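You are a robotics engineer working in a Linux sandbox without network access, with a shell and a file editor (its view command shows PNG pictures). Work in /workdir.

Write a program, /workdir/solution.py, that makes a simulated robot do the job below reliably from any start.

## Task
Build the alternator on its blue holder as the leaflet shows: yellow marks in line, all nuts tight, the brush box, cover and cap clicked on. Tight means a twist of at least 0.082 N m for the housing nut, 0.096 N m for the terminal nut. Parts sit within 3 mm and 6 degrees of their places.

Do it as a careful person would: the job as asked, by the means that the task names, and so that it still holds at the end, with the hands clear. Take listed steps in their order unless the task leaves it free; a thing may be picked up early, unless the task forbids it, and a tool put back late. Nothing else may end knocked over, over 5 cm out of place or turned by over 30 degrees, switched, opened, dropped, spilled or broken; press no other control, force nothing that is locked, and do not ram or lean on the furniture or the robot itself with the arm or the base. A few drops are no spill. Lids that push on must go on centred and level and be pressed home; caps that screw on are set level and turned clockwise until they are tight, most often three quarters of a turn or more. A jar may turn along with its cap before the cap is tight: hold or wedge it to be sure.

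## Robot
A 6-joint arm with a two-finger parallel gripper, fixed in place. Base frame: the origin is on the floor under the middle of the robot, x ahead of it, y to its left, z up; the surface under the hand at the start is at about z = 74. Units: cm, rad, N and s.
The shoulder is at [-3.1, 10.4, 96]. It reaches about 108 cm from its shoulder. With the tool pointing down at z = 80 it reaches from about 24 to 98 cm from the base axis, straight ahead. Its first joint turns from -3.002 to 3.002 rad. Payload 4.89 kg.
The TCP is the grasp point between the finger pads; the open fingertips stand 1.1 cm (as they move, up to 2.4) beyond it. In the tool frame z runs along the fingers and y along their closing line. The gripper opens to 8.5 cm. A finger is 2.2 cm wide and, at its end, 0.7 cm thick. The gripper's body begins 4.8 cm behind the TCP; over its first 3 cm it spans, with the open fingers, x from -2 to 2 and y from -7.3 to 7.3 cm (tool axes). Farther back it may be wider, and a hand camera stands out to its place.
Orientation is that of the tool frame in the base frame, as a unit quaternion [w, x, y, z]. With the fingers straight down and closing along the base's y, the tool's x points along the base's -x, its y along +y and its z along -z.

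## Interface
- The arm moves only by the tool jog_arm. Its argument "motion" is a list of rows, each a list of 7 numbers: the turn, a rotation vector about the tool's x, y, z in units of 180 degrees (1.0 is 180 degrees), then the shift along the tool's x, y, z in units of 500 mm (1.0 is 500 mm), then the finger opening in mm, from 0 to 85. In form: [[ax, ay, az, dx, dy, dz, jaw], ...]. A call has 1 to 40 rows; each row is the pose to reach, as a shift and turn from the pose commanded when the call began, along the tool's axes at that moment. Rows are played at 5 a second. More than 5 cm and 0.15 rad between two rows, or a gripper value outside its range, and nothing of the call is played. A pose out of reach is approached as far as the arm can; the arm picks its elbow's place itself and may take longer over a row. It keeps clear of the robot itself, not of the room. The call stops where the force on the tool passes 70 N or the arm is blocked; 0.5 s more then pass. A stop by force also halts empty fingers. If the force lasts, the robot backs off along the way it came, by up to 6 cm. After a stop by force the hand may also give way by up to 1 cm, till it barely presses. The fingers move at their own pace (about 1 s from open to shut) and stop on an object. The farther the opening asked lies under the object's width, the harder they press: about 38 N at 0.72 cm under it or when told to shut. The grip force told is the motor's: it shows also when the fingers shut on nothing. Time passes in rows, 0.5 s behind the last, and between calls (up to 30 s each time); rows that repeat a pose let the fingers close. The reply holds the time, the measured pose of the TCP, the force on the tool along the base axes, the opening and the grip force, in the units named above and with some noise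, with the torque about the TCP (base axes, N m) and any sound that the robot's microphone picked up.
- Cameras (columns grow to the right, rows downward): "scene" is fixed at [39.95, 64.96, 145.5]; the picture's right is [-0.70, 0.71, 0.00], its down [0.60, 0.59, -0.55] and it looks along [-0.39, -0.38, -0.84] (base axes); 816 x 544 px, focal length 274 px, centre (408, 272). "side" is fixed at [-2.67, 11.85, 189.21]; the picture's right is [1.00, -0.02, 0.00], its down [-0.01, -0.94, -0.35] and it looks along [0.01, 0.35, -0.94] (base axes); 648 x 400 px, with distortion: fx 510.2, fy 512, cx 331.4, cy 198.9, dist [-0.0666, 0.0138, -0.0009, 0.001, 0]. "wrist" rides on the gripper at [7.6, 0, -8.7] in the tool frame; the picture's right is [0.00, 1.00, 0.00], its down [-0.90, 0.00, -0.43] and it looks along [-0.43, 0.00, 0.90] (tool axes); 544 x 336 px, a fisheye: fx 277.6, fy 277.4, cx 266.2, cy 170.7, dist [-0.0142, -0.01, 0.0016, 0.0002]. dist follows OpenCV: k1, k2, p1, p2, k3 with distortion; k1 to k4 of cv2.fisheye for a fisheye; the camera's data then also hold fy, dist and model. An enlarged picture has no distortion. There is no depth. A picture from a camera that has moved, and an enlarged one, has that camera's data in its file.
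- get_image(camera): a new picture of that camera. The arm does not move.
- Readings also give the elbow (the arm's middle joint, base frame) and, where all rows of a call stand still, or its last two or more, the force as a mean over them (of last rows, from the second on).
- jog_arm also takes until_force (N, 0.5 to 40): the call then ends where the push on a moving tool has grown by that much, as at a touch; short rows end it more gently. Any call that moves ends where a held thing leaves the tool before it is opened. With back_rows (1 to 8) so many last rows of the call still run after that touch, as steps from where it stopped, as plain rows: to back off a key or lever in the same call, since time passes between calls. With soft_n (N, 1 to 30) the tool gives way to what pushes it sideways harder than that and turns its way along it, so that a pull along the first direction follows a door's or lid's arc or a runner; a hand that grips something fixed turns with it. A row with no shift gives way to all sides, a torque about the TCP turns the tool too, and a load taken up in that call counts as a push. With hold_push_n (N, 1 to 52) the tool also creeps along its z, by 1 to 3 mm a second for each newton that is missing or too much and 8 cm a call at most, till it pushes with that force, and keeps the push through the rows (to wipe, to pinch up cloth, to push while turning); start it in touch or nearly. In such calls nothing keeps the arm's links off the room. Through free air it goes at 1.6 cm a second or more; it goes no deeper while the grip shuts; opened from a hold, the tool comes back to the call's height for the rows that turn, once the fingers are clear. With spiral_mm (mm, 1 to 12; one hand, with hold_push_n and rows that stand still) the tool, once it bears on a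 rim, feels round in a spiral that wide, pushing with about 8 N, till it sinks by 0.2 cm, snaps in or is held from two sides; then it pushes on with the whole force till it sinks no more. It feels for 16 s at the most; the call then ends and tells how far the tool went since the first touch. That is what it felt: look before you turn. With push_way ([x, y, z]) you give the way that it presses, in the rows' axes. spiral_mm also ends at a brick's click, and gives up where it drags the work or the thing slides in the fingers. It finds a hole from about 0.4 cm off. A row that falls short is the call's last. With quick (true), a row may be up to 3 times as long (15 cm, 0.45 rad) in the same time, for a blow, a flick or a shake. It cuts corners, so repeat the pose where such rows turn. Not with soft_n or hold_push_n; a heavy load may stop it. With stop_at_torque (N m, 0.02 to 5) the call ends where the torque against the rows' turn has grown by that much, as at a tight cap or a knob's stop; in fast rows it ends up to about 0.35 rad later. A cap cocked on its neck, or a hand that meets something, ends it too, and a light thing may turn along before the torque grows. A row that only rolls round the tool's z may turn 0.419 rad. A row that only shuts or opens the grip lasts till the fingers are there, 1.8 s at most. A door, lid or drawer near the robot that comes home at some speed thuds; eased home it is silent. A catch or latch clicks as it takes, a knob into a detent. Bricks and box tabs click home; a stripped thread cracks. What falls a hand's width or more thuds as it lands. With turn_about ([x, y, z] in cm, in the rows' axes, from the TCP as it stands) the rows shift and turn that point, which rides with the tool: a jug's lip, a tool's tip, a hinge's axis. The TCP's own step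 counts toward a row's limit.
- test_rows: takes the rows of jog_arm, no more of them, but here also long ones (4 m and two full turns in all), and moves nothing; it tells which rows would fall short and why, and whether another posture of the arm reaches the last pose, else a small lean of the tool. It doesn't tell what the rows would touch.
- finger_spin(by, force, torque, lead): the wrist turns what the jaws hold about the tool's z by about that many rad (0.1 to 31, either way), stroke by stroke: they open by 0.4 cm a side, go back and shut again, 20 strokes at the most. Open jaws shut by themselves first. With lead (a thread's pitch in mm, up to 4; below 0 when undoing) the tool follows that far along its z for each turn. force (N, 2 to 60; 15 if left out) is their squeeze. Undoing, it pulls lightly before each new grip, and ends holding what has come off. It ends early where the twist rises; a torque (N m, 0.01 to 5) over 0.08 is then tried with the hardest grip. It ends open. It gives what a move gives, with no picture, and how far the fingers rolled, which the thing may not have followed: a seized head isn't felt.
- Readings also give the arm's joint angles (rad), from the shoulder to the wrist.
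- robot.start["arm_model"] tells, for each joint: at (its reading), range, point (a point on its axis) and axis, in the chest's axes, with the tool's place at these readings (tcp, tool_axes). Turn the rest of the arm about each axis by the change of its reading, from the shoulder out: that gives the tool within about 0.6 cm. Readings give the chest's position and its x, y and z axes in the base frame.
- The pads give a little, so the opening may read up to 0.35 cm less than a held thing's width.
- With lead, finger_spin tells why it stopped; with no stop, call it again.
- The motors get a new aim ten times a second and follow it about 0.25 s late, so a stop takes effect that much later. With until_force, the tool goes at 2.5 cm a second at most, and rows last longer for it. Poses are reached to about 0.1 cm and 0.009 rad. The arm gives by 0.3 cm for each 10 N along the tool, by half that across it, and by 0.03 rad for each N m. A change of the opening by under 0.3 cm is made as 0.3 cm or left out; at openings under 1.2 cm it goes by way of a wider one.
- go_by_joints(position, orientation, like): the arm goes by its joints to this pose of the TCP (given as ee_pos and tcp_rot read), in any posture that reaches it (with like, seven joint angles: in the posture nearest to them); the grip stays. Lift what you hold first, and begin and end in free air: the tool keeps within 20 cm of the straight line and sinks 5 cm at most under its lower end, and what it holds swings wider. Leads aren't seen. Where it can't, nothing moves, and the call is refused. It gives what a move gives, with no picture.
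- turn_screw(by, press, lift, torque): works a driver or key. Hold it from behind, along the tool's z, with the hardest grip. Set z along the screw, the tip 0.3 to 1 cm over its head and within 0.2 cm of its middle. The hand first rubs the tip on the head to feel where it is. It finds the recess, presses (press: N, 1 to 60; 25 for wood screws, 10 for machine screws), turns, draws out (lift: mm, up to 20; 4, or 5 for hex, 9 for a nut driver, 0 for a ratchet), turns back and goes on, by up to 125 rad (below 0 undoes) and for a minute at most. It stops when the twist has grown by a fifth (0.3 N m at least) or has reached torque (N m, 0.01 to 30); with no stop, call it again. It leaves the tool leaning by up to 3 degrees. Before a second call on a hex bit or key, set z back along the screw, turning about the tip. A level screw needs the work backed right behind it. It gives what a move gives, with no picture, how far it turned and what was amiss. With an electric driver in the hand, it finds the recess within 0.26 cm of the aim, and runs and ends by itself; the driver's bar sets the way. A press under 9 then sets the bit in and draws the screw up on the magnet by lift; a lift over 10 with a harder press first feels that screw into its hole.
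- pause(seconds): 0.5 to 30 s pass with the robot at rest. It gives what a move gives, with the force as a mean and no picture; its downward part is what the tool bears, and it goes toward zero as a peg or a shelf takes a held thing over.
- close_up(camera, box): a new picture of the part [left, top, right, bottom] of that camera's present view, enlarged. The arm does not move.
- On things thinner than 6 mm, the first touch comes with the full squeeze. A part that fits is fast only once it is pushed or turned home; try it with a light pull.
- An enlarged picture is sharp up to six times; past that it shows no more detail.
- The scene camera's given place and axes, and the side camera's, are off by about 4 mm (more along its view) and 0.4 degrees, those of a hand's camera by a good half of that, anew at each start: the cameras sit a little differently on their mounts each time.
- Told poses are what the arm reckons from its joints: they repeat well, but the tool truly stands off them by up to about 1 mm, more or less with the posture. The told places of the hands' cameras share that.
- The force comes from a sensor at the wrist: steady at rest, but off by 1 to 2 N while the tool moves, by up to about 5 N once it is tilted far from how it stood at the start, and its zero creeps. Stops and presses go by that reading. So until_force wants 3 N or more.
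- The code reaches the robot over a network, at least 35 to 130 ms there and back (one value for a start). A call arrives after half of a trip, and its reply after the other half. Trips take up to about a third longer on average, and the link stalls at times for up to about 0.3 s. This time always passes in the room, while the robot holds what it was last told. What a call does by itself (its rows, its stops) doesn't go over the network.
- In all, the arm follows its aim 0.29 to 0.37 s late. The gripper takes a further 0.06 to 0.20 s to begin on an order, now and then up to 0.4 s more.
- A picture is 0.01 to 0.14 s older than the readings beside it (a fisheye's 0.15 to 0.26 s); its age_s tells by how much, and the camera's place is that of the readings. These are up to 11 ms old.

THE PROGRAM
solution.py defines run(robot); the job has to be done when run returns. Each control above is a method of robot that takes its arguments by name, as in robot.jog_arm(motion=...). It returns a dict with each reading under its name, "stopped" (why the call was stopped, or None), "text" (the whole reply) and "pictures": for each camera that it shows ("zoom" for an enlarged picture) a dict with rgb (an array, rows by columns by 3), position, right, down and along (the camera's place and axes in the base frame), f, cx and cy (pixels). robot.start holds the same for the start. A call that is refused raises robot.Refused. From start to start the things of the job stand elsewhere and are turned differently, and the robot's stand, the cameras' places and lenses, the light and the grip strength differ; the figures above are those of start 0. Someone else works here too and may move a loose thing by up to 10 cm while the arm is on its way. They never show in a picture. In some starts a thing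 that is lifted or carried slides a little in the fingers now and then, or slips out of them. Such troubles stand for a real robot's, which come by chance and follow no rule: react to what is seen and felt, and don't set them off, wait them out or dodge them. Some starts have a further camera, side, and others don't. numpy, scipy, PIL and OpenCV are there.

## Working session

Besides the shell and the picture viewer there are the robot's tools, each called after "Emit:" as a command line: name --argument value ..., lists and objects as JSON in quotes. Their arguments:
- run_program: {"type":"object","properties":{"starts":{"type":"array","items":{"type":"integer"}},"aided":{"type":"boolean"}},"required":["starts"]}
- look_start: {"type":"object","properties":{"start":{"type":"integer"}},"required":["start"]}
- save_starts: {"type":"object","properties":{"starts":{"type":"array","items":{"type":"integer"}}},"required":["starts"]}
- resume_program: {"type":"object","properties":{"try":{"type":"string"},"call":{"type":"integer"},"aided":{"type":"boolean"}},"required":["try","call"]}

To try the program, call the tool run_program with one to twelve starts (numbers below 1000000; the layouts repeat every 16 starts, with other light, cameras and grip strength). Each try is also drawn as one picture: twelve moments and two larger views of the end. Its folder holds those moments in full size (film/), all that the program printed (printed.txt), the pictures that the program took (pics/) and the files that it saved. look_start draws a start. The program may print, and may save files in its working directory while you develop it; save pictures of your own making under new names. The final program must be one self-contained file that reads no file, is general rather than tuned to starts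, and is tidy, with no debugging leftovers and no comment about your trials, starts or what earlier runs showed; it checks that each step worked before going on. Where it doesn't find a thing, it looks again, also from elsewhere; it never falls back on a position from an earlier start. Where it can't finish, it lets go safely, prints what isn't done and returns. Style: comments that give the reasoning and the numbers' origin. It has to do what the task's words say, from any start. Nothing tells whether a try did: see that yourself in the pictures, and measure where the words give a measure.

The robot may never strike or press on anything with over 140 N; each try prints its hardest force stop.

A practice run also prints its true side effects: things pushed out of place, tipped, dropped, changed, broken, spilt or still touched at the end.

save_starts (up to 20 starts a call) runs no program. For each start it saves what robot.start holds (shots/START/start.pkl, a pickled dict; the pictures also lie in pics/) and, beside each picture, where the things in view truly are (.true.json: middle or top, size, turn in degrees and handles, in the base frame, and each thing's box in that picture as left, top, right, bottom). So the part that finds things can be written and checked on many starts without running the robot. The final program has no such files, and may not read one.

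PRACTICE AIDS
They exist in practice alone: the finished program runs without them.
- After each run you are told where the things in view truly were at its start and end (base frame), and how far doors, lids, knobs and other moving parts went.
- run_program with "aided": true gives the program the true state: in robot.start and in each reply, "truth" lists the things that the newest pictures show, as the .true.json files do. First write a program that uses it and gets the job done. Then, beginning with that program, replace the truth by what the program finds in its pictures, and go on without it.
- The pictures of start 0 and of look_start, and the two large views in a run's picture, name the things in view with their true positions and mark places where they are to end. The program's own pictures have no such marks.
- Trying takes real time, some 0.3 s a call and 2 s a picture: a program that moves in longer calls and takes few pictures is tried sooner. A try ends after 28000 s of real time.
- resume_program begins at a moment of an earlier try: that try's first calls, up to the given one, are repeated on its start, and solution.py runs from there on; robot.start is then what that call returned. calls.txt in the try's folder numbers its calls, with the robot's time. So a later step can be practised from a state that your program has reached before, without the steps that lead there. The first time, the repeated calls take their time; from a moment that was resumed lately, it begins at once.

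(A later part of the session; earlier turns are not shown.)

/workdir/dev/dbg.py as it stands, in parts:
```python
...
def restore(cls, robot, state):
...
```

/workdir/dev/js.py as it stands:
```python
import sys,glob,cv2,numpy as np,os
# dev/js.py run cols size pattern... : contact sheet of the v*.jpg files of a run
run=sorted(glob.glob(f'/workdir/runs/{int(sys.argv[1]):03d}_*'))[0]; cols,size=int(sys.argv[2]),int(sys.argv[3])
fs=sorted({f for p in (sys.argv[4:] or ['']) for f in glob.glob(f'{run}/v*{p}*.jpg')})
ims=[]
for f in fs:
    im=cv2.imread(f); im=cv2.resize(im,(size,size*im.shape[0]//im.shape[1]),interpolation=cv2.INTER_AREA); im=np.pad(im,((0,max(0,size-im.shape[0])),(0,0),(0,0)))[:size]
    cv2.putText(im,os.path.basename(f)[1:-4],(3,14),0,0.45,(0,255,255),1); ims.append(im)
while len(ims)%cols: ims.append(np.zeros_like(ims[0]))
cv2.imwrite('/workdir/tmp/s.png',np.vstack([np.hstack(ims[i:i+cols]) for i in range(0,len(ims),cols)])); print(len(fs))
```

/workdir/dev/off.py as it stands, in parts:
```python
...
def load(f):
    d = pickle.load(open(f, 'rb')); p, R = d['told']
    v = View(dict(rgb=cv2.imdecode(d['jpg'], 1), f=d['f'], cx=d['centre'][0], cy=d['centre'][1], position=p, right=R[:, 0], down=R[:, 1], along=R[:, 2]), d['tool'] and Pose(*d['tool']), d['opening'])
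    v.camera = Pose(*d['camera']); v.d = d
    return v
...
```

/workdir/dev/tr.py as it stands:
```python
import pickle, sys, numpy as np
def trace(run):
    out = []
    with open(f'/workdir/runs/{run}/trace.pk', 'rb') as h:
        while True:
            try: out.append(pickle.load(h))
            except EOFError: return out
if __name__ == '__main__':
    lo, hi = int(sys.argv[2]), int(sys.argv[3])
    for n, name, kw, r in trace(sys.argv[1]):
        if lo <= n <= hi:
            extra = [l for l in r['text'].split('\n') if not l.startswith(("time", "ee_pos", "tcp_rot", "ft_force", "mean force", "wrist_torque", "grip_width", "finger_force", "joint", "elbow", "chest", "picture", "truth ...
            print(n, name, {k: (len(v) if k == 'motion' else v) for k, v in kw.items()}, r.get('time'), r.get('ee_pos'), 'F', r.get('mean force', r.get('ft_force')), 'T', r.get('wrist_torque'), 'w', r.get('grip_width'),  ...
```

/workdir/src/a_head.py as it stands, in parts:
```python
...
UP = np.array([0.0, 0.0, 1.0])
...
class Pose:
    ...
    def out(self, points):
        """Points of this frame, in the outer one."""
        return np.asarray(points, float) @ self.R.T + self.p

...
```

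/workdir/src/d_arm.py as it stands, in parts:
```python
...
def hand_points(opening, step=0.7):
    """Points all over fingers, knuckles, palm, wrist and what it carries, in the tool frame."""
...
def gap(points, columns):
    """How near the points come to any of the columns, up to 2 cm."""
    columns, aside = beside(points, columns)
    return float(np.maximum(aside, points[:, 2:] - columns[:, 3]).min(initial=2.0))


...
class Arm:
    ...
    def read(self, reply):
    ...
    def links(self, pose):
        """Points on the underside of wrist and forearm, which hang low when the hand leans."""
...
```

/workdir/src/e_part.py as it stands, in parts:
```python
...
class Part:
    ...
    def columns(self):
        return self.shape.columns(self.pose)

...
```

```bash
cd /workdir; head -70 runs/029_start1/printed.txt | cut -c1-190; python3 dev/js.py 029 5 380 bush cap
```

```text
[203 327s] look bush [60.892 19.622 74.052] -0.0 tilt 0.000 sup 0.99 
[206 333s] gripped bush 1.32 [0.19 0.03 0.13] [-0.002 -0.002 -0.001] lean 0.0
Trying again: the fingers did not get the bush.
[214 344s] look bush [60.76  18.681 74.056] 0.0 tilt 0.000 sup 0.08 
[217 346s] look2_1.4 bush [61.189 18.953 74.05 ] -2.177 tilt 0.000 sup 0.06 
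Trying again: the bush is not where it was.
[225 357s] search bush 0.0 (array([65.246, 24.055, 73.975]), 1.1720526620068485e-14)
[230 364s] look bush [65.339 24.059 74.043] 0.0 tilt 0.000 sup 0.96 
[233 371s] gripped bush 2.07 [ 0.6  -0.23  0.03] [0.041 0.011 0.028] lean 0.0
[234 371s] grip bush [65.328 24.073 74.031] 1.31 tilt 0.003 sup 0.93 d=[-0.011  0.014  0.012] r=[ 0.001 -0.002 -0.001]
[54.772 17.179 74.057]
[241 384s] LAID bush
[246 389s] look bush [53.453 19.55  74.057] 0.0 tilt 0.000 sup 0.34 
[249 392s] look2_1.4 bush [53.729 19.151 74.05 ] 2.12 tilt 0.000 sup 0.70 
[254 397s] look bush [53.71  19.183 74.01 ] 2.128 tilt 0.000 sup 0.87 
[258 400s] look2_1.4 bush [53.72  19.161 73.989] 2.124 tilt 0.000 sup 0.82 
[263 409s] gripped bush 2.04 [0.78 1.02 1.17] [-0.065 -0.059 -0.015] lean -0.6
[264 409s] grip bush [53.652 19.138 73.995] 2.13 tilt 0.005 sup 0.97 d=[ 0.01  -0.069 -0.015] r=[-0.     0.002 -0.008]
[267 414s] hand bush [54.362 18.154 74.214] 2.133 tilt 0.003 sup 0.95 d=[0. 0. 0.] r=[0. 0. 0.]
[269 418s] set down bush [54.356 18.178 74.057] -0.053
[276 426s] look bush [54.324 18.205 74.04 ] 0.0 tilt 0.000 sup 0.96 
[280 433s] gripped bush 2.07 [0.15 0.77 1.6 ] [-0.014 -0.095  0.061] lean 0.0
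[281 433s] grip bush [54.308 18.195 73.992] -0.524 tilt 0.001 sup 0.96 d=[ 0.009 -0.017  0.048] r=[-0.001 -0.001  0.   ]
[282 434s] GOT bush
[286 437s] hand bush [54.792 17.162 77.038] -0.559 tilt 0.000 sup 0.95 d=[0. 0. 0.] r=[0. 0. 0.]
[288 441s] set down bush [54.772 17.179 74.057] -0.078
[295 449s] look cap [62.518 11.624 74.039] -0.0 tilt 0.000 sup 0.93 
[298 456s] gripped cap 1.48 [-0.6   0.09  0.29] [0.012 0.026 0.044] lean 0.0
[299 456s] grip cap [62.545 11.654 74.014] -0.786 tilt 0.002 sup 0.93 d=[0.002 0.04  0.025] r=[ 0.001 -0.002  0.001]
[63.269 12.959 74.057]
[305 467s] LAID cap
[310 473s] look cap [62.896 14.556 74.035] -0.0 tilt 0.000 sup 0.49 
[313 476s] look2_1.6 cap [62.998 14.409 74.033] -1.118 tilt 0.000 sup 0.59 
Trying again: the arm did not get through: stopped in row 15: the force on the tool passed its limit at 70 N (the readings are from after the stop); the commanded pose is now the measured on
Trying again: the arm did not get through: stopped in row 4: the force on the tool passed its limit at 70 N (the readings are from after the stop); the commanded pose is now the measured one
Trying again: the arm did not get through: stopped in row 4: the force on the tool passed its limit at 70 N (the readings are from after the stop); the commanded pose is now the measured one
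Trying again: the arm did not get through: stopped in row 4: the force on the tool passed its limit at 70 N (the readings are from after the stop); the commanded pose is now the measured one
Trying again: the arm did not get through: stopped in row 4: the force on the tool passed its limit at 75 N (the readings are from after the stop); the commanded pose is now the measured one
Trying again: the arm did not get through: stopped in row 4: the force on the tool passed its limit at 77 N (the readings are from after the stop); the commanded pose is now the measured one
[349 510s] FAILED cap the cap would not go in
[357 517s] look housing nut [66.846 26.502 74.147] 0.96 tilt 0.000 sup 0.92 
[360 523s] gripped housing nut 1.2 [0.6  0.85 0.29] [-0.026 -0.052  0.013] lean 0.0
[361 523s] grip housing nut [66.798 26.515 74.109] -2.167 tilt 0.000 sup 1.00 d=[ 0.048 -0.017  0.038] r=[ 0.     0.    -0.015]
[67.476 25.699 74.057]
[367 537s] LAID housing nut
[372 542s] look housing nut [67.155 27.088 74.042] 0.146 tilt 0.000 sup 0.46 
[375 544s] look2_1.6 housing nut [67.182 27.058 74.071] -0.91 tilt 0.000 sup 0.91 
[378 548s] look housing nut [67.169 27.05  74.148] -0.904 tilt 0.000 sup 0.86 
[381 552s] look2_1.6 housing nut [67.171 27.054 74.05 ] -0.908 tilt 0.000 sup 0.89 
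[384 558s] gripped housing nut 1.37 [ 0.32 -0.06 -0.18] [0.074 0.018 0.031] lean 0.0
[385 558s] grip housing nut [67.186 27.121 74.052] -0.92 tilt 0.002 sup 0.98 d=[ 0.044  0.053 -0.002] r=[-0.002  0.     0.012]
[389 565s] hand housing nut [67.525 25.827 77.061] 0.658 tilt 0.004 sup 0.99 d=[0. 0. 0.] r=[0. 0. 0.]
[391 570s] set down housing nut [67.476 25.699 74.057] 0.034
[398 576s] look housing nut [67.508 25.757 74.131] 0.671 tilt 0.000 sup 0.94 
[398 576s] look2_1.6 housing nut [67.508 25.757 74.131] 0.671 tilt 0.000 sup 0.94 
[403 585s] gripped housing nut 1.37 [1.2  1.19 1.25] [-0.032 -0.001 -0.006] lean 0.8
[404 585s] grip housing nut [67.403 25.797 74.155] 0.66 tilt 0.009 sup 0.76 d=[0.057 0.097 0.023] r=[-0.001  0.     0.014]
[407 590s] hand housing nut [70.008 27.844 74.872] 0.661 tilt 0.017 sup 0.88 d=[0. 0. 0.] r=[0. 0. 0.]
[409 594s] set down housing nut [70.035 27.893 74.057] 0.58
[416 601s] look housing nut [70.271 27.943 74.15 ] 0.621 tilt 0.000 sup 0.99 
[419 608s] gripped housing nut 1.2 [-0.56  0.   -0.35] [-0.001 -0.003  0.001] lean 0.0
[420 608s] grip housing nut [70.219 27.954 74.136] -0.421 tilt 0.001 sup 1.00 d=[0.012 0.052 0.013] r=[-0.001 -0.    -0.006]
[421 610s] GOT housing nut
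[424 613s] hand housing nut [67.411 25.696 77.062] -0.433 tilt 0.001 sup 0.99 d=[0. 0. 0.] r=[0. 0. 0.]
[426 617s] set down housing nut [67.476 25.699 74.057] 0.076
[431 623s] look terminal nut [71.677 31.679 74.074] 0.316 tilt 0.000 sup 0.90 
[434 629s] gripped terminal nut 1.4 [0.35 0.79 0.54] [ 0.033  0.001 -0.012] lean 0.0
[435 629s] grip terminal nut [71.623 31.716 74.059] -0.721 tilt 0.000 sup 0.90 d=[0.009 0.065 0.015] r=[-0.    0.   -0.01]
[75.95  29.965 74.057]
[441 644s] FAILED terminal nut the arm did not get through: out of reach
18
```

View /workdir/tmp/s.png

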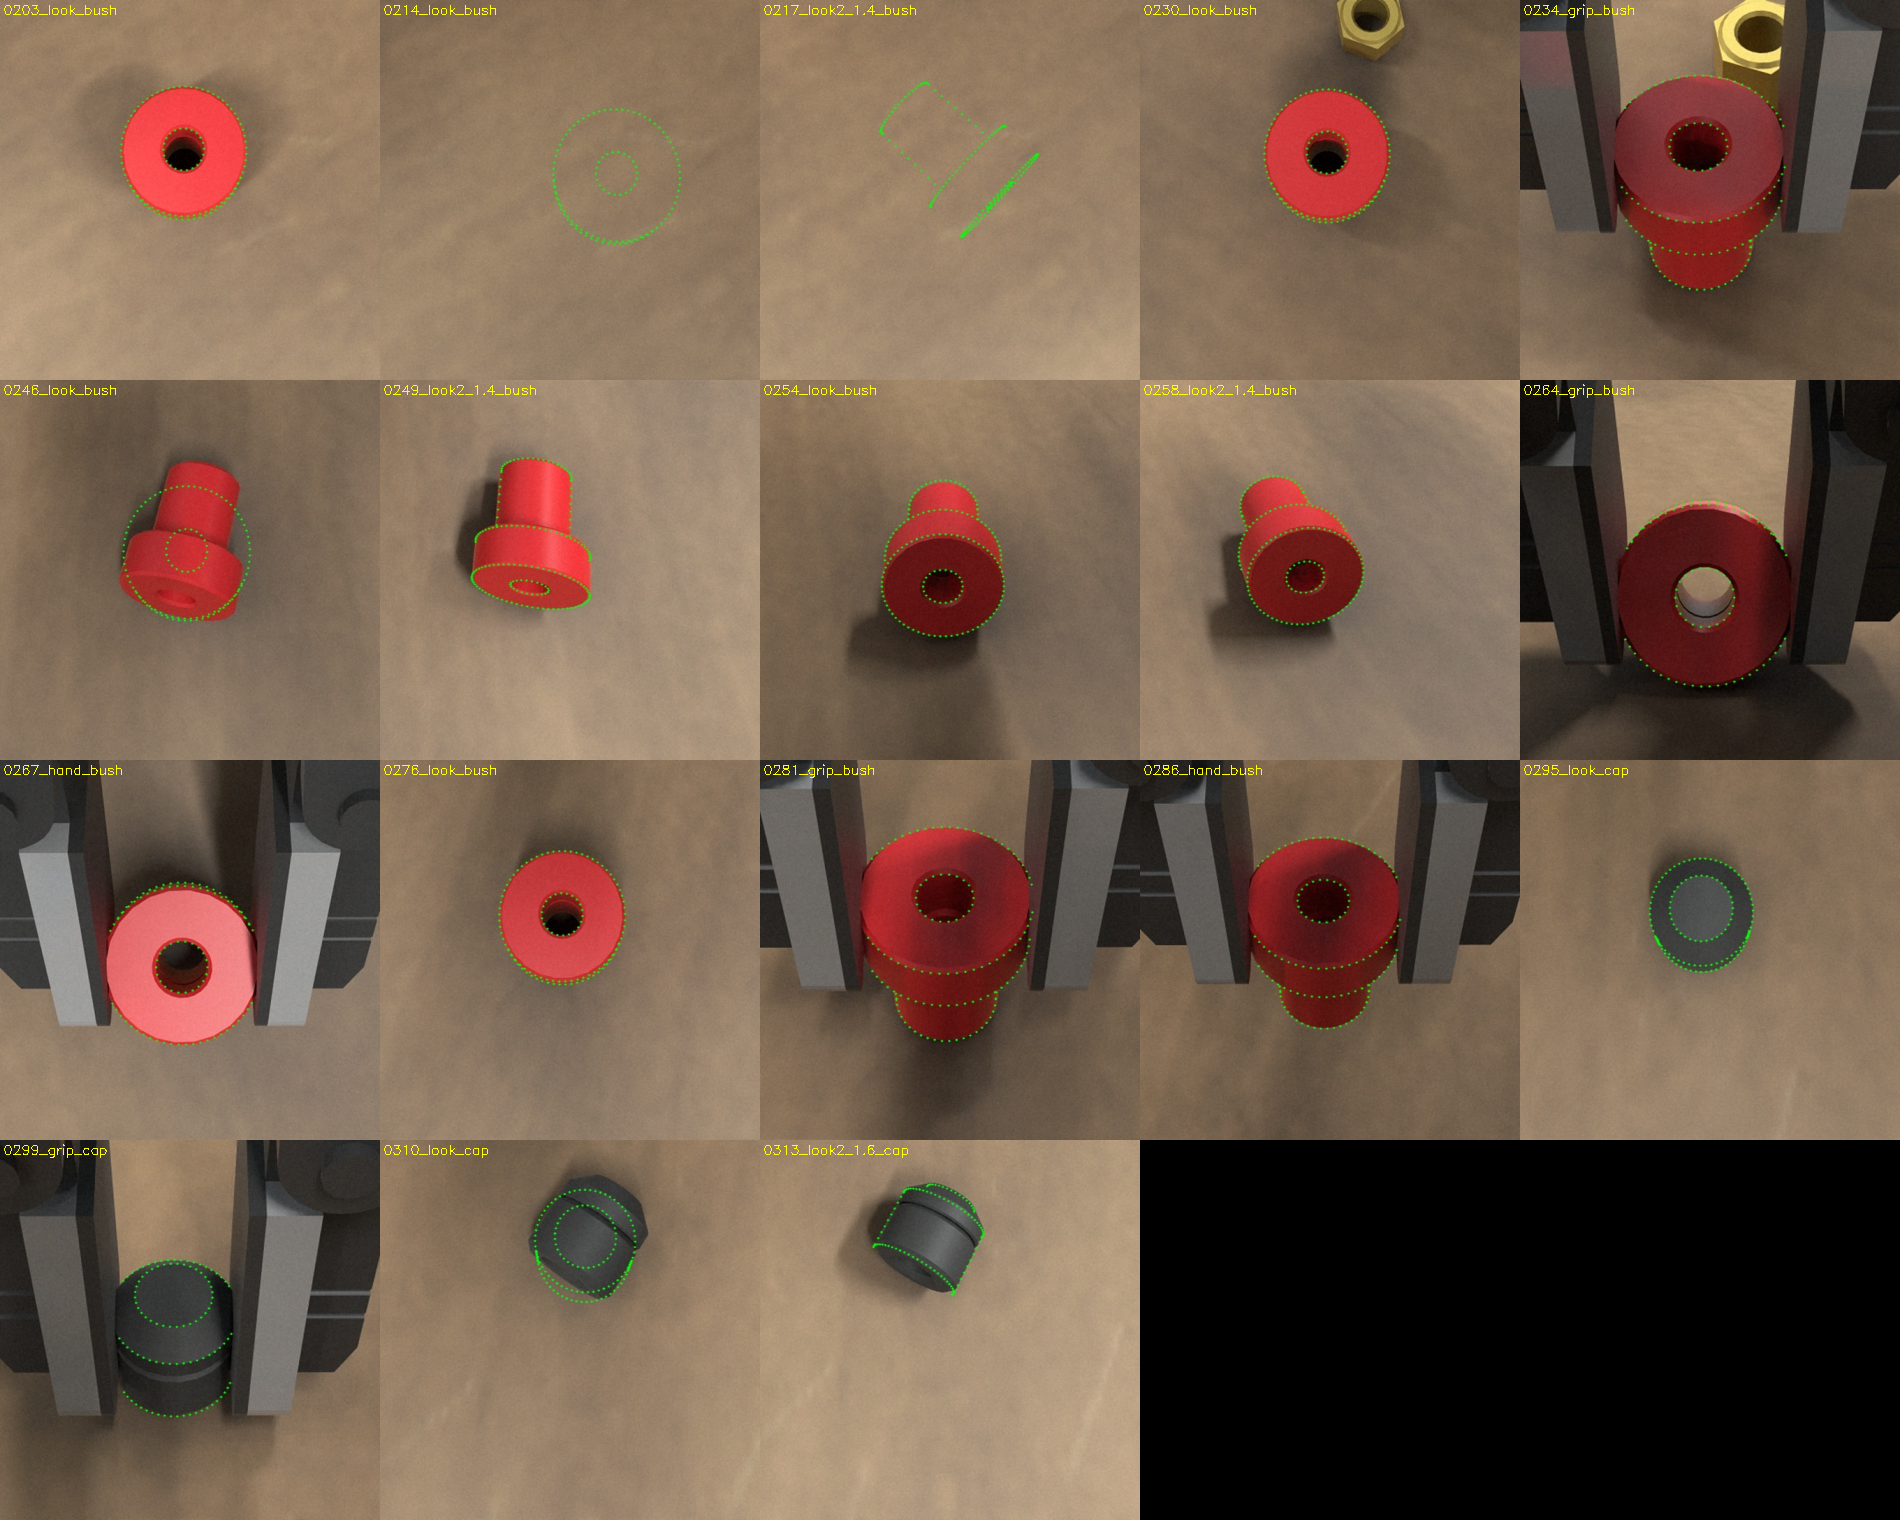

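```bash
cd /workdir; python3 dev/tr.py 029_start1 311 324 | cut -c1-330; cat > tmp/u5.py <<'EOF'
exec(open('/workdir/dev/off.py').read()); exec(open('/workdir/dev/dbg.py').read())
sys.path.insert(0,'/workdir/dev'); from tr import trace
class R:
    start=pickle.load(open('/workdir/shots/1/start.pkl','rb'))
w=restore(Builder,R,eval(open('/workdir/runs/025_start1/state_0200_stator.txt').read()))
for n,name,kw,r in trace('029_start1'):
    if 313<=n<=330 and name=='jog_arm':
        w.arm.read(r); t=w.arm.tool; L=w.arm.links(t)
        print(n,t.p,'z',t.R[:,2],'x',t.R[:,0],'elbow',r['elbow'],L[-7]+5*UP,'j',r['joint angles'],'gap',round(gap(t.out(hand_points(8.5)),w.columns()),2),round(gap(L,w.columns()),2),t.out(hand_points(8.5))[:,2].min())
EOF
python3 tmp/u5.py
```

```text
311 jog_arm {'motion': 5} 474.4 [69.82, 16.17, 82.27] F [0.12, 0.24, -0.18] T [-0.04, -0.01, 0.02] w 8.51 j7 0.571 
312 pause {'seconds': 0.5} 475.5 [69.82, 16.16, 82.28] F [-0.08, 0.21, -0.23] T [-0.05, -0.03, 0.02] w 8.51 j7 0.571 
313 close_up {'camera': 'wrist', 'box': [142, 33, 233, 123]} None None F None T None w None j7 0 
314 test_rows {'motion': 33} None None F None T None w None j7 0 every row is in reach
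315 test_rows {'motion': 14} None None F None T None w None j7 0 every row is in reach
316 jog_arm {'motion': 15} 479.8 [66.64, 7.49, 75.56] F [-5.06, -9.71, 55.63] T [0.05, 0.1, -0.12] w 8.51 j7 0.525 stops so far: 1, the hardest at 70 N | stopped in row 15: the force on the tool passed its limit at 70 N (the readings are from after the stop); the commanded pose is now the measured one
317 pause {'seconds': 1.0} 481.4 [66.65, 7.49, 75.56] F [-0.01, 0.23, 2.5] T [0.03, 0.08, -0.2] w 8.51 j7 0.525 stops so far: 1, the hardest at 70 N
318 jog_arm {'motion': 2} 482.5 [66.65, 7.49, 75.56] F [0.0, 0.21, 2.5] T [0.04, 0.11, -0.16] w 8.51 j7 0.525 stops so far: 1, the hardest at 70 N
319 jog_arm {'motion': 1} 483.4 [66.62, 7.49, 76.96] F [0.1, -0.2, -1.2] T [0.15, 0.06, -0.06] w 8.51 j7 0.522 stops so far: 1, the hardest at 70 N
320 test_rows {'motion': 23} None None F None T None w None j7 0 every row is in reach
321 test_rows {'motion': 3} None None F None T None w None j7 0 every row is in reach
322 jog_arm {'motion': 4} 484.9 [66.57, 7.38, 75.53] F [6.92, -14.93, 50.31] T [0.0, 0.07, -0.05] w 8.51 j7 0.522 stops so far: 2, the hardest at 70 N | stopped in row 4: the force on the tool passed its limit at 70 N (the readings are from after the stop); the commanded pose is now the measured one
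323 pause {'seconds': 1.0} 486.4 [66.55, 7.37, 75.53] F [0.81, 0.79, 1.57] T [0.02, 0.07, -0.07] w 8.51 j7 0.522 stops so far: 2, the hardest at 70 N
324 jog_arm {'motion': 2} 487.6 [66.55, 7.37, 75.53] F [0.79, 0.82, 1.59] T [-0.01, 0.05, -0.06] w 8.51 j7 0.522 stops so far: 2, the hardest at 70 N
316 [66.64  7.49 75.56] z [-0.36   0.708 -0.607] x [-0.282  0.538  0.794] elbow [36.9, -9.9, 123.51] [ 36.706 -10.515 123.43 ] j [-0.33, 0.869, 0.0, 1.44, 1.555, 0.984, 0.525] gap 2.0 2.0 73.99591608769106
318 [66.65  7.49 75.56] z [-0.358  0.709 -0.608] x [-0.283  0.538  0.794] elbow [36.9, -9.9, 123.51] [ 36.676 -10.521 123.462] j [-0.33, 0.869, 0.0, 1.44, 1.555, 0.984, 0.525] gap 2.0 2.0 73.98337437152766
319 [66.62  7.49 76.96] z [-0.359  0.708 -0.608] x [-0.285  0.537  0.794] elbow [36.31, -9.7, 124.19] [ 36.091 -10.314 124.178] j [-0.332, 0.845, 0.0, 1.442, 1.534, 0.986, 0.522] gap 2.0 2.0 75.37719791015003
322 [66.57  7.38 75.53] z [-0.359  0.72  -0.594] x [-0.267  0.53   0.805] elbow [37.0, -10.12, 123.28] [ 36.768 -10.747 123.271] j [-0.337, 0.873, 0.0, 1.44, 1.541, 0.974, 0.522] gap 2.0 2.0 73.98507294478736
324 [66.55  7.37 75.53] z [-0.357  0.72  -0.595] x [-0.268  0.531  0.804] elbow [36.91, -10.09, 123.41] [ 36.73  -10.742 123.316] j [-0.337, 0.871, 0.0, 1.44, 1.543, 0.974, 0.522] gap 2.0 2.0 73.97999298090546
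325 [66.55  7.35 77.  ] z [-0.356  0.719 -0.597] x [-0.27   0.532  0.802] elbow [36.29, -9.9, 124.09] [ 36.09  -10.521 124.103] j [-0.337, 0.846, 0.0, 1.442, 1.522, 0.974, 0.52] gap 2.0 2.0 75.44237818055385
328 [66.61  7.28 75.53] z [-0.358  0.732 -0.579] x [-0.255  0.52   0.815] elbow [37.1, -10.3, 123.09] [ 36.901 -10.973 123.03 ] j [-0.342, 0.881, 0.0, 1.429, 1.522, 0.965, 0.513] gap 2.0 2.0 73.99801761576978
330 [66.62  7.28 75.53] z [-0.359  0.731 -0.58 ] x [-0.255  0.521  0.815] elbow [37.1, -10.3, 123.0] [ 36.914 -10.958 123.021] j [-0.342, 0.881, 0.0, 1.429, 1.522, 0.965, 0.513] gap 2.0 2.0 73.99808300001702
```

```bash
cd /workdir && ls && wc -l src/*.py && cat src/a_head.py src/d_arm.py
```

```text
__pycache__
dev
old
pics
runs
shots
solution.py
src
start0
tmp
    96 src/a_head.py
   293 src/b_shapes.py
   215 src/c_vision.py
   211 src/c_wmap.py
   313 src/d_arm.py
   102 src/e_part.py
   198 src/f_scout.py
   265 src/g_hand.py
   380 src/h_job.py
  2073 total
"""Builds the small alternator on its blue holder, in the leaflet's order.

Units are cm, rad and N.  Each part has a frame of its own: the origin lies on its axis at the
height of its foot, and once it is built in, its yellow mark points along -y and the holder's
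thick pin stands on +x.  All sizes were measured on enlarged pictures of the parts.
"""
import contextlib
import functools
import itertools
import math

import cv2
import numpy as np
from scipy.spatial.distance import cdist
from scipy.spatial.transform import Rotation

PI = math.pi
UP = np.array([0.0, 0.0, 1.0])


def wrap(angle):
    return (angle + PI) % (2 * PI) - PI


def turn(vector):
    return Rotation.from_rotvec(vector).as_matrix()


def rotvec(matrix):
    return Rotation.from_matrix(matrix).as_rotvec()


def heading(angle):
    return np.array([math.cos(angle), math.sin(angle), 0.0])


def every(step, first=0.0):
    """Angles all round."""
    return first + np.arange(round(2 * PI / step)) * step


def ramp(value, zero, one):
    return np.clip((value - zero) / (one - zero), 0, 1)


def norm(vector):
    return float(np.linalg.norm(vector))


class Pose:
    """A frame: its origin p and its axes, the columns of R."""

    def __init__(self, p=(0, 0, 0), R=None):
        self.p = np.array(p, float)
        self.R = np.eye(3) if R is None else np.array(R, float)

    @staticmethod
    def level(p, yaw=0.0):
        return Pose(p, turn(yaw * UP))

    def __matmul__(self, other):
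        return Pose(self.p + self.R @ other.p, self.R @ other.R)

    def inverse(self):
        return Pose(-self.R.T @ self.p, self.R.T)

    def out(self, points):
        """Points of this frame, in the outer one."""
        return np.asarray(points, float) @ self.R.T + self.p

    def into(self, points):
        return (np.asarray(points, float) - self.p) @ self.R

    def shifted(self, by):
        return Pose(self.p + by, self.R)

    def raised(self, by):
        return self.shifted(by * UP)

    @property
    def yaw(self):
        return math.atan2(self.R[1, 0] - self.R[0, 1], self.R[0, 0] + self.R[1, 1])

    @property
    def tilt(self):
        return math.acos(min(1.0, max(-1.0, self.R[2, 2])))


class Trouble(Exception):
    """A step did not work out, but may be tried again."""


class GiveUp(Exception):
    """The job cannot go on."""


# ------------------------------------------------------------------------------------------
# The arm: paths, guarded moves and the fingers
# ------------------------------------------------------------------------------------------

WIDE_OPEN = 8.5
ROW_SHIFT, ROW_TURN = 4.5, 0.14     # a little under the 5 cm and 0.15 rad that a row may take
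ROLL_LIMIT = 2.85                   # the last joint ends at 3.05 rad
HARD_GRIP = 0.8                     # this far under a thing's width the fingers press with all of 38 N
# The joints move in steps, so the readings scatter this much round the commanded pose.
SCATTER = np.diag([0.035, 0.035, 0.035, 0.0025, 0.0025, 0.004]) ** 2
LINK_SKIN = 5.0 * np.array([-UP] + [heading(a) - 0.5 * UP for a in every(PI / 3)])      # links are 9 cm thick


def hand_pose(p, yaw):
    """Fingers straight down.  The camera looks along heading(yaw); they close across it."""
    return Pose(p, turn(yaw * UP) @ np.diag([-1.0, 1.0, -1.0]))


def hand_yaw(pose):
    return Pose(R=pose.R * [-1, 1, -1]).yaw


@functools.lru_cache(maxsize=None)
def hand_points(opening, step=0.7):
    """Points all over fingers, knuckles, palm, wrist and what it carries, in the tool frame."""
    tip, half = tip_reach(opening), opening / 2

    def steps(a, b):
        return np.linspace(a, b, 1 + math.ceil(abs(b - a) / step))

    def frame(x0, x1, y0, y1, z):
        return ([(x, y, z) for x in steps(x0, x1) for y in (y0, y1, -y0, -y1)]
                + [(x, side * y, z) for x in (x0, x1) for y in steps(y0, y1) for side in (-1, 1)])

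    # Cuts through a finger, from its root to its tip: z, half its width, its inner and outer y.
    cuts = np.array([(-9.5, 2.0, 0.0, 5.5), (-6.2, 2.0, 0.0, 6.3 + half / 4), (tip - 4.6, 2.0, half, half + 3.1),
                     (tip - 4.0, 2.0, half, half + 2.6), (tip - 3.4, 1.4, half, half + 2.0),
                     (tip - 2.2, 1.1, half, half + 1.0), (tip, 1.1, half, half + 0.8)])
    points = []
    for z in np.r_[steps(-9.5, tip), cuts[:, 0]]:
        wide, inner, outer = (np.interp(z, cuts[:, 0], cuts[:, k]) for k in (1, 2, 3))
        points += frame(-wide, wide, inner, outer, z)
    for z, r in ((-6.5, 3.8), (-9.0, 4.0), (-12.0, 4.6), (-16.0, 5.0), (-20.0, 5.5), (-25.0, 6.5)):
        points += [r * heading(a / r) + z * UP for a in steps(0, 2 * PI * r)]
    for z in (-7.8, -12.0):     # the camera on its bracket, and the box opposite to it
        points += [(x, y, z) for x in steps(3.7, 10.4) for y in steps(-2.6, 2.6)]
        points += [(x, y, z) for x in steps(-5.7, -3.7) for y in steps(-1.9, 1.9)]
    return np.unique(np.round(points, 2), axis=0)


def beside(points, columns):
    """The columns (x, y, radius, top) near the points, and each point's distance from their walls."""
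    low, high, reach = points[:, :2].min(0), points[:, :2].max(0), columns[:, 2:3] + 2.0
    near = ((columns[:, :2] > low - reach) & (columns[:, :2] < high + reach)).all(1)
    columns = columns[near & (columns[:, 3] > points[:, 2].min() - 2.0)]
    return columns, cdist(points[:, :2], columns[:, :2]) - columns[:, 2]


def gap(points, columns):
    """How near the points come to any of the columns, up to 2 cm."""
    columns, aside = beside(points, columns)
    return float(np.maximum(aside, points[:, 2:] - columns[:, 3]).min(initial=2.0))


def lift_needed(points, columns):
    """How far the points must rise to pass the columns by 2 cm."""
    columns, aside = beside(points, columns)
    return float((columns[:, 3] + 2.0 - points[:, 2:])[aside < 2.0].max(initial=0.0))


class Arm:
    def __init__(self, robot):
        self.robot = robot
        self.read(robot.start)
        self.aim, self.doubt = self.tool, SCATTER       # the commanded pose, and its covariance
        self.jaw = WIDE_OPEN                            # the opening asked for
        self.shoulder = np.array(robot.start["chest position"]) + robot.start["arm_model"]["point"][0]

    def read(self, reply):
        w, x, y, z = reply["tcp_rot"]
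        self.tool = Pose(reply["ee_pos"], Rotation.from_quat([x, y, z, w]).as_matrix())
        self.opening = reply["grip_width"]
        self.force = np.array(reply.get("mean force", reply["ft_force"]), float)
        self.torque = np.array(reply["wrist_torque"], float)
        self.stopped = reply["stopped"] or ""
        self.heard = str(reply.get("heard", ""))
        self.short = any(key.startswith("out of reach") for key in reply)

    # From the arm model: the wrist's centre lies 24.2 cm behind the TCP, 13.33 cm beside the
    # arm's plane and 9.97 cm from the forearm's end; upper arm and forearm are 42.5 and 39.2 cm long.

    def _wrist(self, p, way):
        """For fingers at p that point along `way`: the tool's x at no roll, and the forearm's end."""
        wrist = p - 24.2 * way - self.shoulder
        first = math.atan2(wrist[1], wrist[0]) - math.asin(min(1.0, 13.33 / norm(wrist[:2])))
        across = heading(first + PI / 2)
        link = np.cross(across, way)
        link /= norm(link)
        return link, wrist + 9.97 * link - 13.33 * across

    def roll(self, pose):
        """The last joint's angle at that pose."""
        link, _ = self._wrist(pose.p, pose.R[:, 2])
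        return math.atan2(np.cross(link, pose.R[:, 0]) @ pose.R[:, 2], link @ pose.R[:, 0])

    def rolled(self, p, roll, way=-UP):
        x = turn(roll * way) @ self._wrist(np.asarray(p, float), way)[0]
        return Pose(p, np.array([x, np.cross(way, x), way]).T)

    def spare_reach(self, pose):
        return 80.5 - norm(self._wrist(pose.p, pose.R[:, 2])[1])

    def links(self, pose):
        """Points on the underside of wrist and forearm, which hang low when the hand leans."""
        link, end = self._wrist(pose.p, pose.R[:, 2])
        wrist, across = pose.out([0, 0, -24.2]) - self.shoulder, np.cross(UP, end) / norm(end[:2])
        along = (norm(end) ** 2 + 42.5 ** 2 - 39.2 ** 2) / (2 * norm(end))
        elbow = (along * end + math.sqrt(max(0.0, 42.5 ** 2 - along ** 2)) * np.cross(end, across)) / norm(end)
        axis = np.vstack([np.linspace(wrist - 2 * link, wrist + 9.97 * link, 4),
                          np.linspace(wrist + 9.97 * link, end - 2 * across, 5), np.linspace(end, elbow, 10)])
        return (self.shoulder + axis[:, None] + LINK_SKIN).reshape(-1, 3)

    def reaches(self, pose):
        return self.spare_reach(pose) > 0 and abs(self.roll(pose)) < ROLL_LIMIT

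    def polar(self, p):
        x, y, _ = p - self.shoulder
        return math.hypot(x, y), math.atan2(y, x)

    def _rows(self, poses, jaws):
        back = self.aim.inverse()
        steps = [back @ pose for pose in poses]
        return [[*map(float, rotvec(step.R) / PI), *map(float, step.p / 50), 10.0 * float(jaw)]
                for step, jaw in zip(steps, jaws)]

    def _track(self, aim):
        """Rows count from the commanded pose, which is not told: a Kalman filter follows it."""
        swing = np.eye(6)
        swing[:3, 3:] = np.cross(np.eye(3), aim.p - self.aim.p).T
        self.aim, self.doubt = aim, swing @ self.doubt @ swing.T + 0.03 * SCATTER
        if norm(self.force[:2]) < 2.5 and self.force[2] < 3.0:      # nothing bends the arm
            gain = self.doubt @ np.linalg.inv(self.doubt + SCATTER)
            step = gain @ np.r_[self.tool.p - aim.p, rotvec(self.tool.R @ aim.R.T)]
            self.aim = Pose(aim.p + step[:3], turn(step[3:]) @ aim.R)
            self.doubt = self.doubt - gain @ self.doubt

    def _lose_track(self):
        """After the robot has steered by itself.  It gives by 0.03 cm for each newton."""
        self.aim, self.doubt = self.tool.shifted(-0.03 * max(self.force[2], 0) * UP), 25 * SCATTER

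    def _send(self, poses, jaws, **how):
        self.read(self.robot.jog_arm(motion=self._rows(poses, jaws), **how))
        way = poses[-1].p - self.aim.p
        if "on the row's line" in self.stopped and norm(way) > 0.01:
            self._track(Pose(self.aim.p + way * ((self.tool.p - self.aim.p) @ way) / (way @ way), poses[-1].R))
        elif self.stopped or self.short or "hold_push_n" in how:
            self._lose_track()
        else:
            self._track(poses[-1])
        return not (self.stopped or self.short)

    def play(self, poses, **how):
        """Plays poses as rows.  Tells whether all were played."""
        while poses:
            poses = self.line(self.aim, poses[0], 4.95, 0.149) + poses[1:]
            if not self._send(poses[:40], [self.jaw] * 40, **how):
                return False
            poses = poses[40:]
        return True

    @staticmethod
    def line(start, goal, shift=ROW_SHIFT, angle=ROW_TURN):
        way, spin = goal.p - start.p, rotvec(goal.R @ start.R.T)
        n = max(1, math.ceil(norm(way) / shift), math.ceil(norm(spin) / angle))
        return [Pose(start.p + way * k / n, turn(spin * k / n) @ start.R) for k in range(1, n + 1)]

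    def move(self, goal, shift=ROW_SHIFT):
        """Straight through free air."""
        self.follow(self.line(self.aim, goal, shift))

    def feel(self, goal, force=5.0, shift=0.25):
        """Straight to the goal or to a touch.  Tells whether it got there."""
        return self.play(self.line(self.aim, goal, shift, 0.05), until_force=force)

    def press(self, force, rows=6, **how):
        self.play([self.aim] * rows, hold_push_n=force, **how)

    def rest(self, seconds=0.5):
        self.read(self.robot.pause(seconds=seconds))

    def fingers(self, opening):
        self.jaw = min(WIDE_OPEN, max(0.0, opening))
        self.play([self.aim] * 2)

    @staticmethod
    def rolls(start, angle):
        """Rows that only roll, and so may turn by 0.419 rad each.  Clockwise from above is positive."""
        n = max(1, math.ceil(abs(angle) / 0.41))
        return [start @ Pose.level((0, 0, 0), angle * k / n) for k in range(1, n + 1)]

    def stroke(self, angle, **how):
        """Rolls with the fingers shut.  Tells whether it went all the way."""
        return self._send(self.rolls(self.aim, angle), [self.jaw] * 40, **how)

    def regrip(self, goal, wide, tight):
        """Opens, shifts and rolls to the goal, and shuts again."""
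        roll = self.roll(self.aim)
        start = self.rolled(goal.p, roll)
        rolls = self.rolls(start, self.roll(goal) - roll)
        self.jaw = tight
        # The arm follows 0.3 s late: one row at rest lets it arrive before the fingers do.
        return self._send([self.aim, start] + rolls + [rolls[-1]] * 2, [wide] * (len(rolls) + 3) + [tight])

    def route(self, goal, columns, points, near, far, swing):
        """A path round the base, between the radii near and far, that rises just enough to clear the columns.

        A far end is left or approached at a slant, by that swing in bearing."""
        ends = []
        for pose in (self.aim, goal):
            r, bearing = self.polar(pose.p)
            ends.append(np.r_[r, bearing, self.roll(pose), turn(-bearing * UP) @ pose.R[:, 2]])
        out = [np.r_[np.clip(end[0], near, far), end[1] + swing * (end[0] > far), end[2:]] for end in ends]
        track = [ends[0]]
        for a, b in zip([ends[0]] + out, out + [ends[1]]):
            change = np.abs(b - a)
            n = math.ceil(max(math.hypot(change[0], change[1] * max(a[0], b[0])) / 3.2,
                              (abs(b[1] - a[1] - b[2] + a[2]) + norm(change[3:])) / 0.125) - 1e-6)
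            track += [a + (b - a) * k / n for k in range(1, n + 1)]
        poses = []
        for r, bearing, roll, *way in track:
            p = (self.shoulder + r * heading(bearing)) * [1, 1, 0] + min(self.aim.p[2], goal.p[2]) * UP
            pose = self.rolled(p, roll, turn(bearing * UP) @ way / norm(way))
            poses.append(pose.raised(max(lift_needed(pose.out(points), columns),
                                         lift_needed(self.links(pose), columns) - 1.5)))
        need = np.array([self.aim.p[2]] + [pose.p[2] for pose in poses] + [goal.p[2]])
        # One hump; each height is taken a step early and left a step late, as the arm cuts corners.
        need = np.maximum(np.maximum(need[:-2], need[2:]), need[1:-1])
        heights = np.minimum(np.maximum.accumulate(need), np.maximum.accumulate(need[::-1])[::-1])
        path, last = [], self.aim
        for pose, z in zip(poses, heights):
            pose = pose.raised(z - pose.p[2])
            path += self.line(last, pose, 4.8, 0.145)
            last = pose
        return path + self.line(last, goal, 3.0)

    def passable(self, path):
        """The stretch is reckoned here; whether the robot is in its own way, only the robot knows."""
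        if min(map(self.spare_reach, path)) < -0.3:
            return False
        places = [self.polar(pose.p) for pose in path]
        if all(r > 52 and abs(bearing) < 2.4 for r, bearing in places) and all(pose.R[2, 2] < -0.99 for pose in path):
            return True
        rows = np.array(self._rows(path[::-math.ceil(len(path) / 40)][::-1], [self.jaw] * 40))
        # The test takes turns literally, so past 180 degrees they must go on instead of flipping over.
        for last, row in zip(rows, rows[1:]):
            if last[:3] @ row[:3] < -0.25:
                row[:3] *= 1 - 2 / norm(row[:3])
        return "would fall short" not in self.robot.test_rows(motion=rows.tolist())["text"]

    def plan(self, goal, columns, load=np.zeros((0, 3)), then=()):
        """A path to the goal from which the poses `then` can be reached too, or None."""
        points = np.vstack([hand_points(round(self.jaw, 1), 1.5), hand_points(round(self.opening, 1), 1.5), load])
        for detour in ((0, 200, 0), (45, 200, 0), (55, 200, 0), (50, 68, 0), (50, 68, 0.3), (50, 68, -0.3)):
            path = self.route(goal, columns, points, *detour)
            if self.passable(path + list(then)):
                return path + [goal]
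        return None

    def follow(self, path):
        if path is None:
            raise Trouble("there is no way for the arm")
        if not self.play(path):
            raise Trouble(f"the arm did not get through: {self.stopped or 'out of reach'}")


class Eye:
    """The wrist camera."""

    def __init__(self, robot, arm):
        self.robot, self.arm = robot, arm
        picture = robot.start["pictures"]["wrist"]
        self.lens = {key: picture[key] for key in ("f", "fy", "cx", "cy", "dist")}
        self.size = np.array(picture["rgb"].shape[1::-1])
        self.mount = arm.tool.inverse() @ camera_pose(picture)
        self.fix = Pose()

    def look(self, point, radius):
        """An enlarged picture of all that lies within `radius` of a point."""
        q = (self.arm.tool @ self.mount).into(point)
        off = math.atan2(norm(q[:2]), q[2])
        bent = off * (1 + sum(k * off ** (2 * n + 2) for n, k in enumerate(self.lens["dist"])))
        middle = bent * q[:2] / max(norm(q[:2]), 1e-9) * [self.lens["f"], self.lens["fy"]]
        middle = np.clip(middle + [self.lens["cx"], self.lens["cy"]], 10, self.size - 10)
        # Past six times, an enlargement shows nothing more.
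        half = max(self.lens["f"] * math.atan(radius / norm(q)), self.size[0] / 12)
        half = np.minimum(half, np.minimum(middle, self.size - middle))
        return self.enlarge([*(middle - half), *(middle + half)])

    def enlarge(self, box):
        picture = self.robot.close_up(camera="wrist", box=[int(round(v)) for v in box])["pictures"]["zoom"]
        return View(picture, self.arm.tool, self.arm.opening, self.fix)

    def look_around(self):
        """Two overlapping pictures of the upper two thirds of the view, which the fingers leave free."""
        width, height = self.size
        return [self.enlarge([width * left, 0, width * (left + 0.48), height * 0.68]) for left in (0.08, 0.43)]

    def takes_in(self, hand, points):
        """Which points `look_around` would show well from that pose of the hand."""
        x, y, z = (hand @ self.mount).into(points).T
        return (np.abs(x) < 0.72 * z) & (y > -0.58 * z) & (y < 0.08 * z)
```

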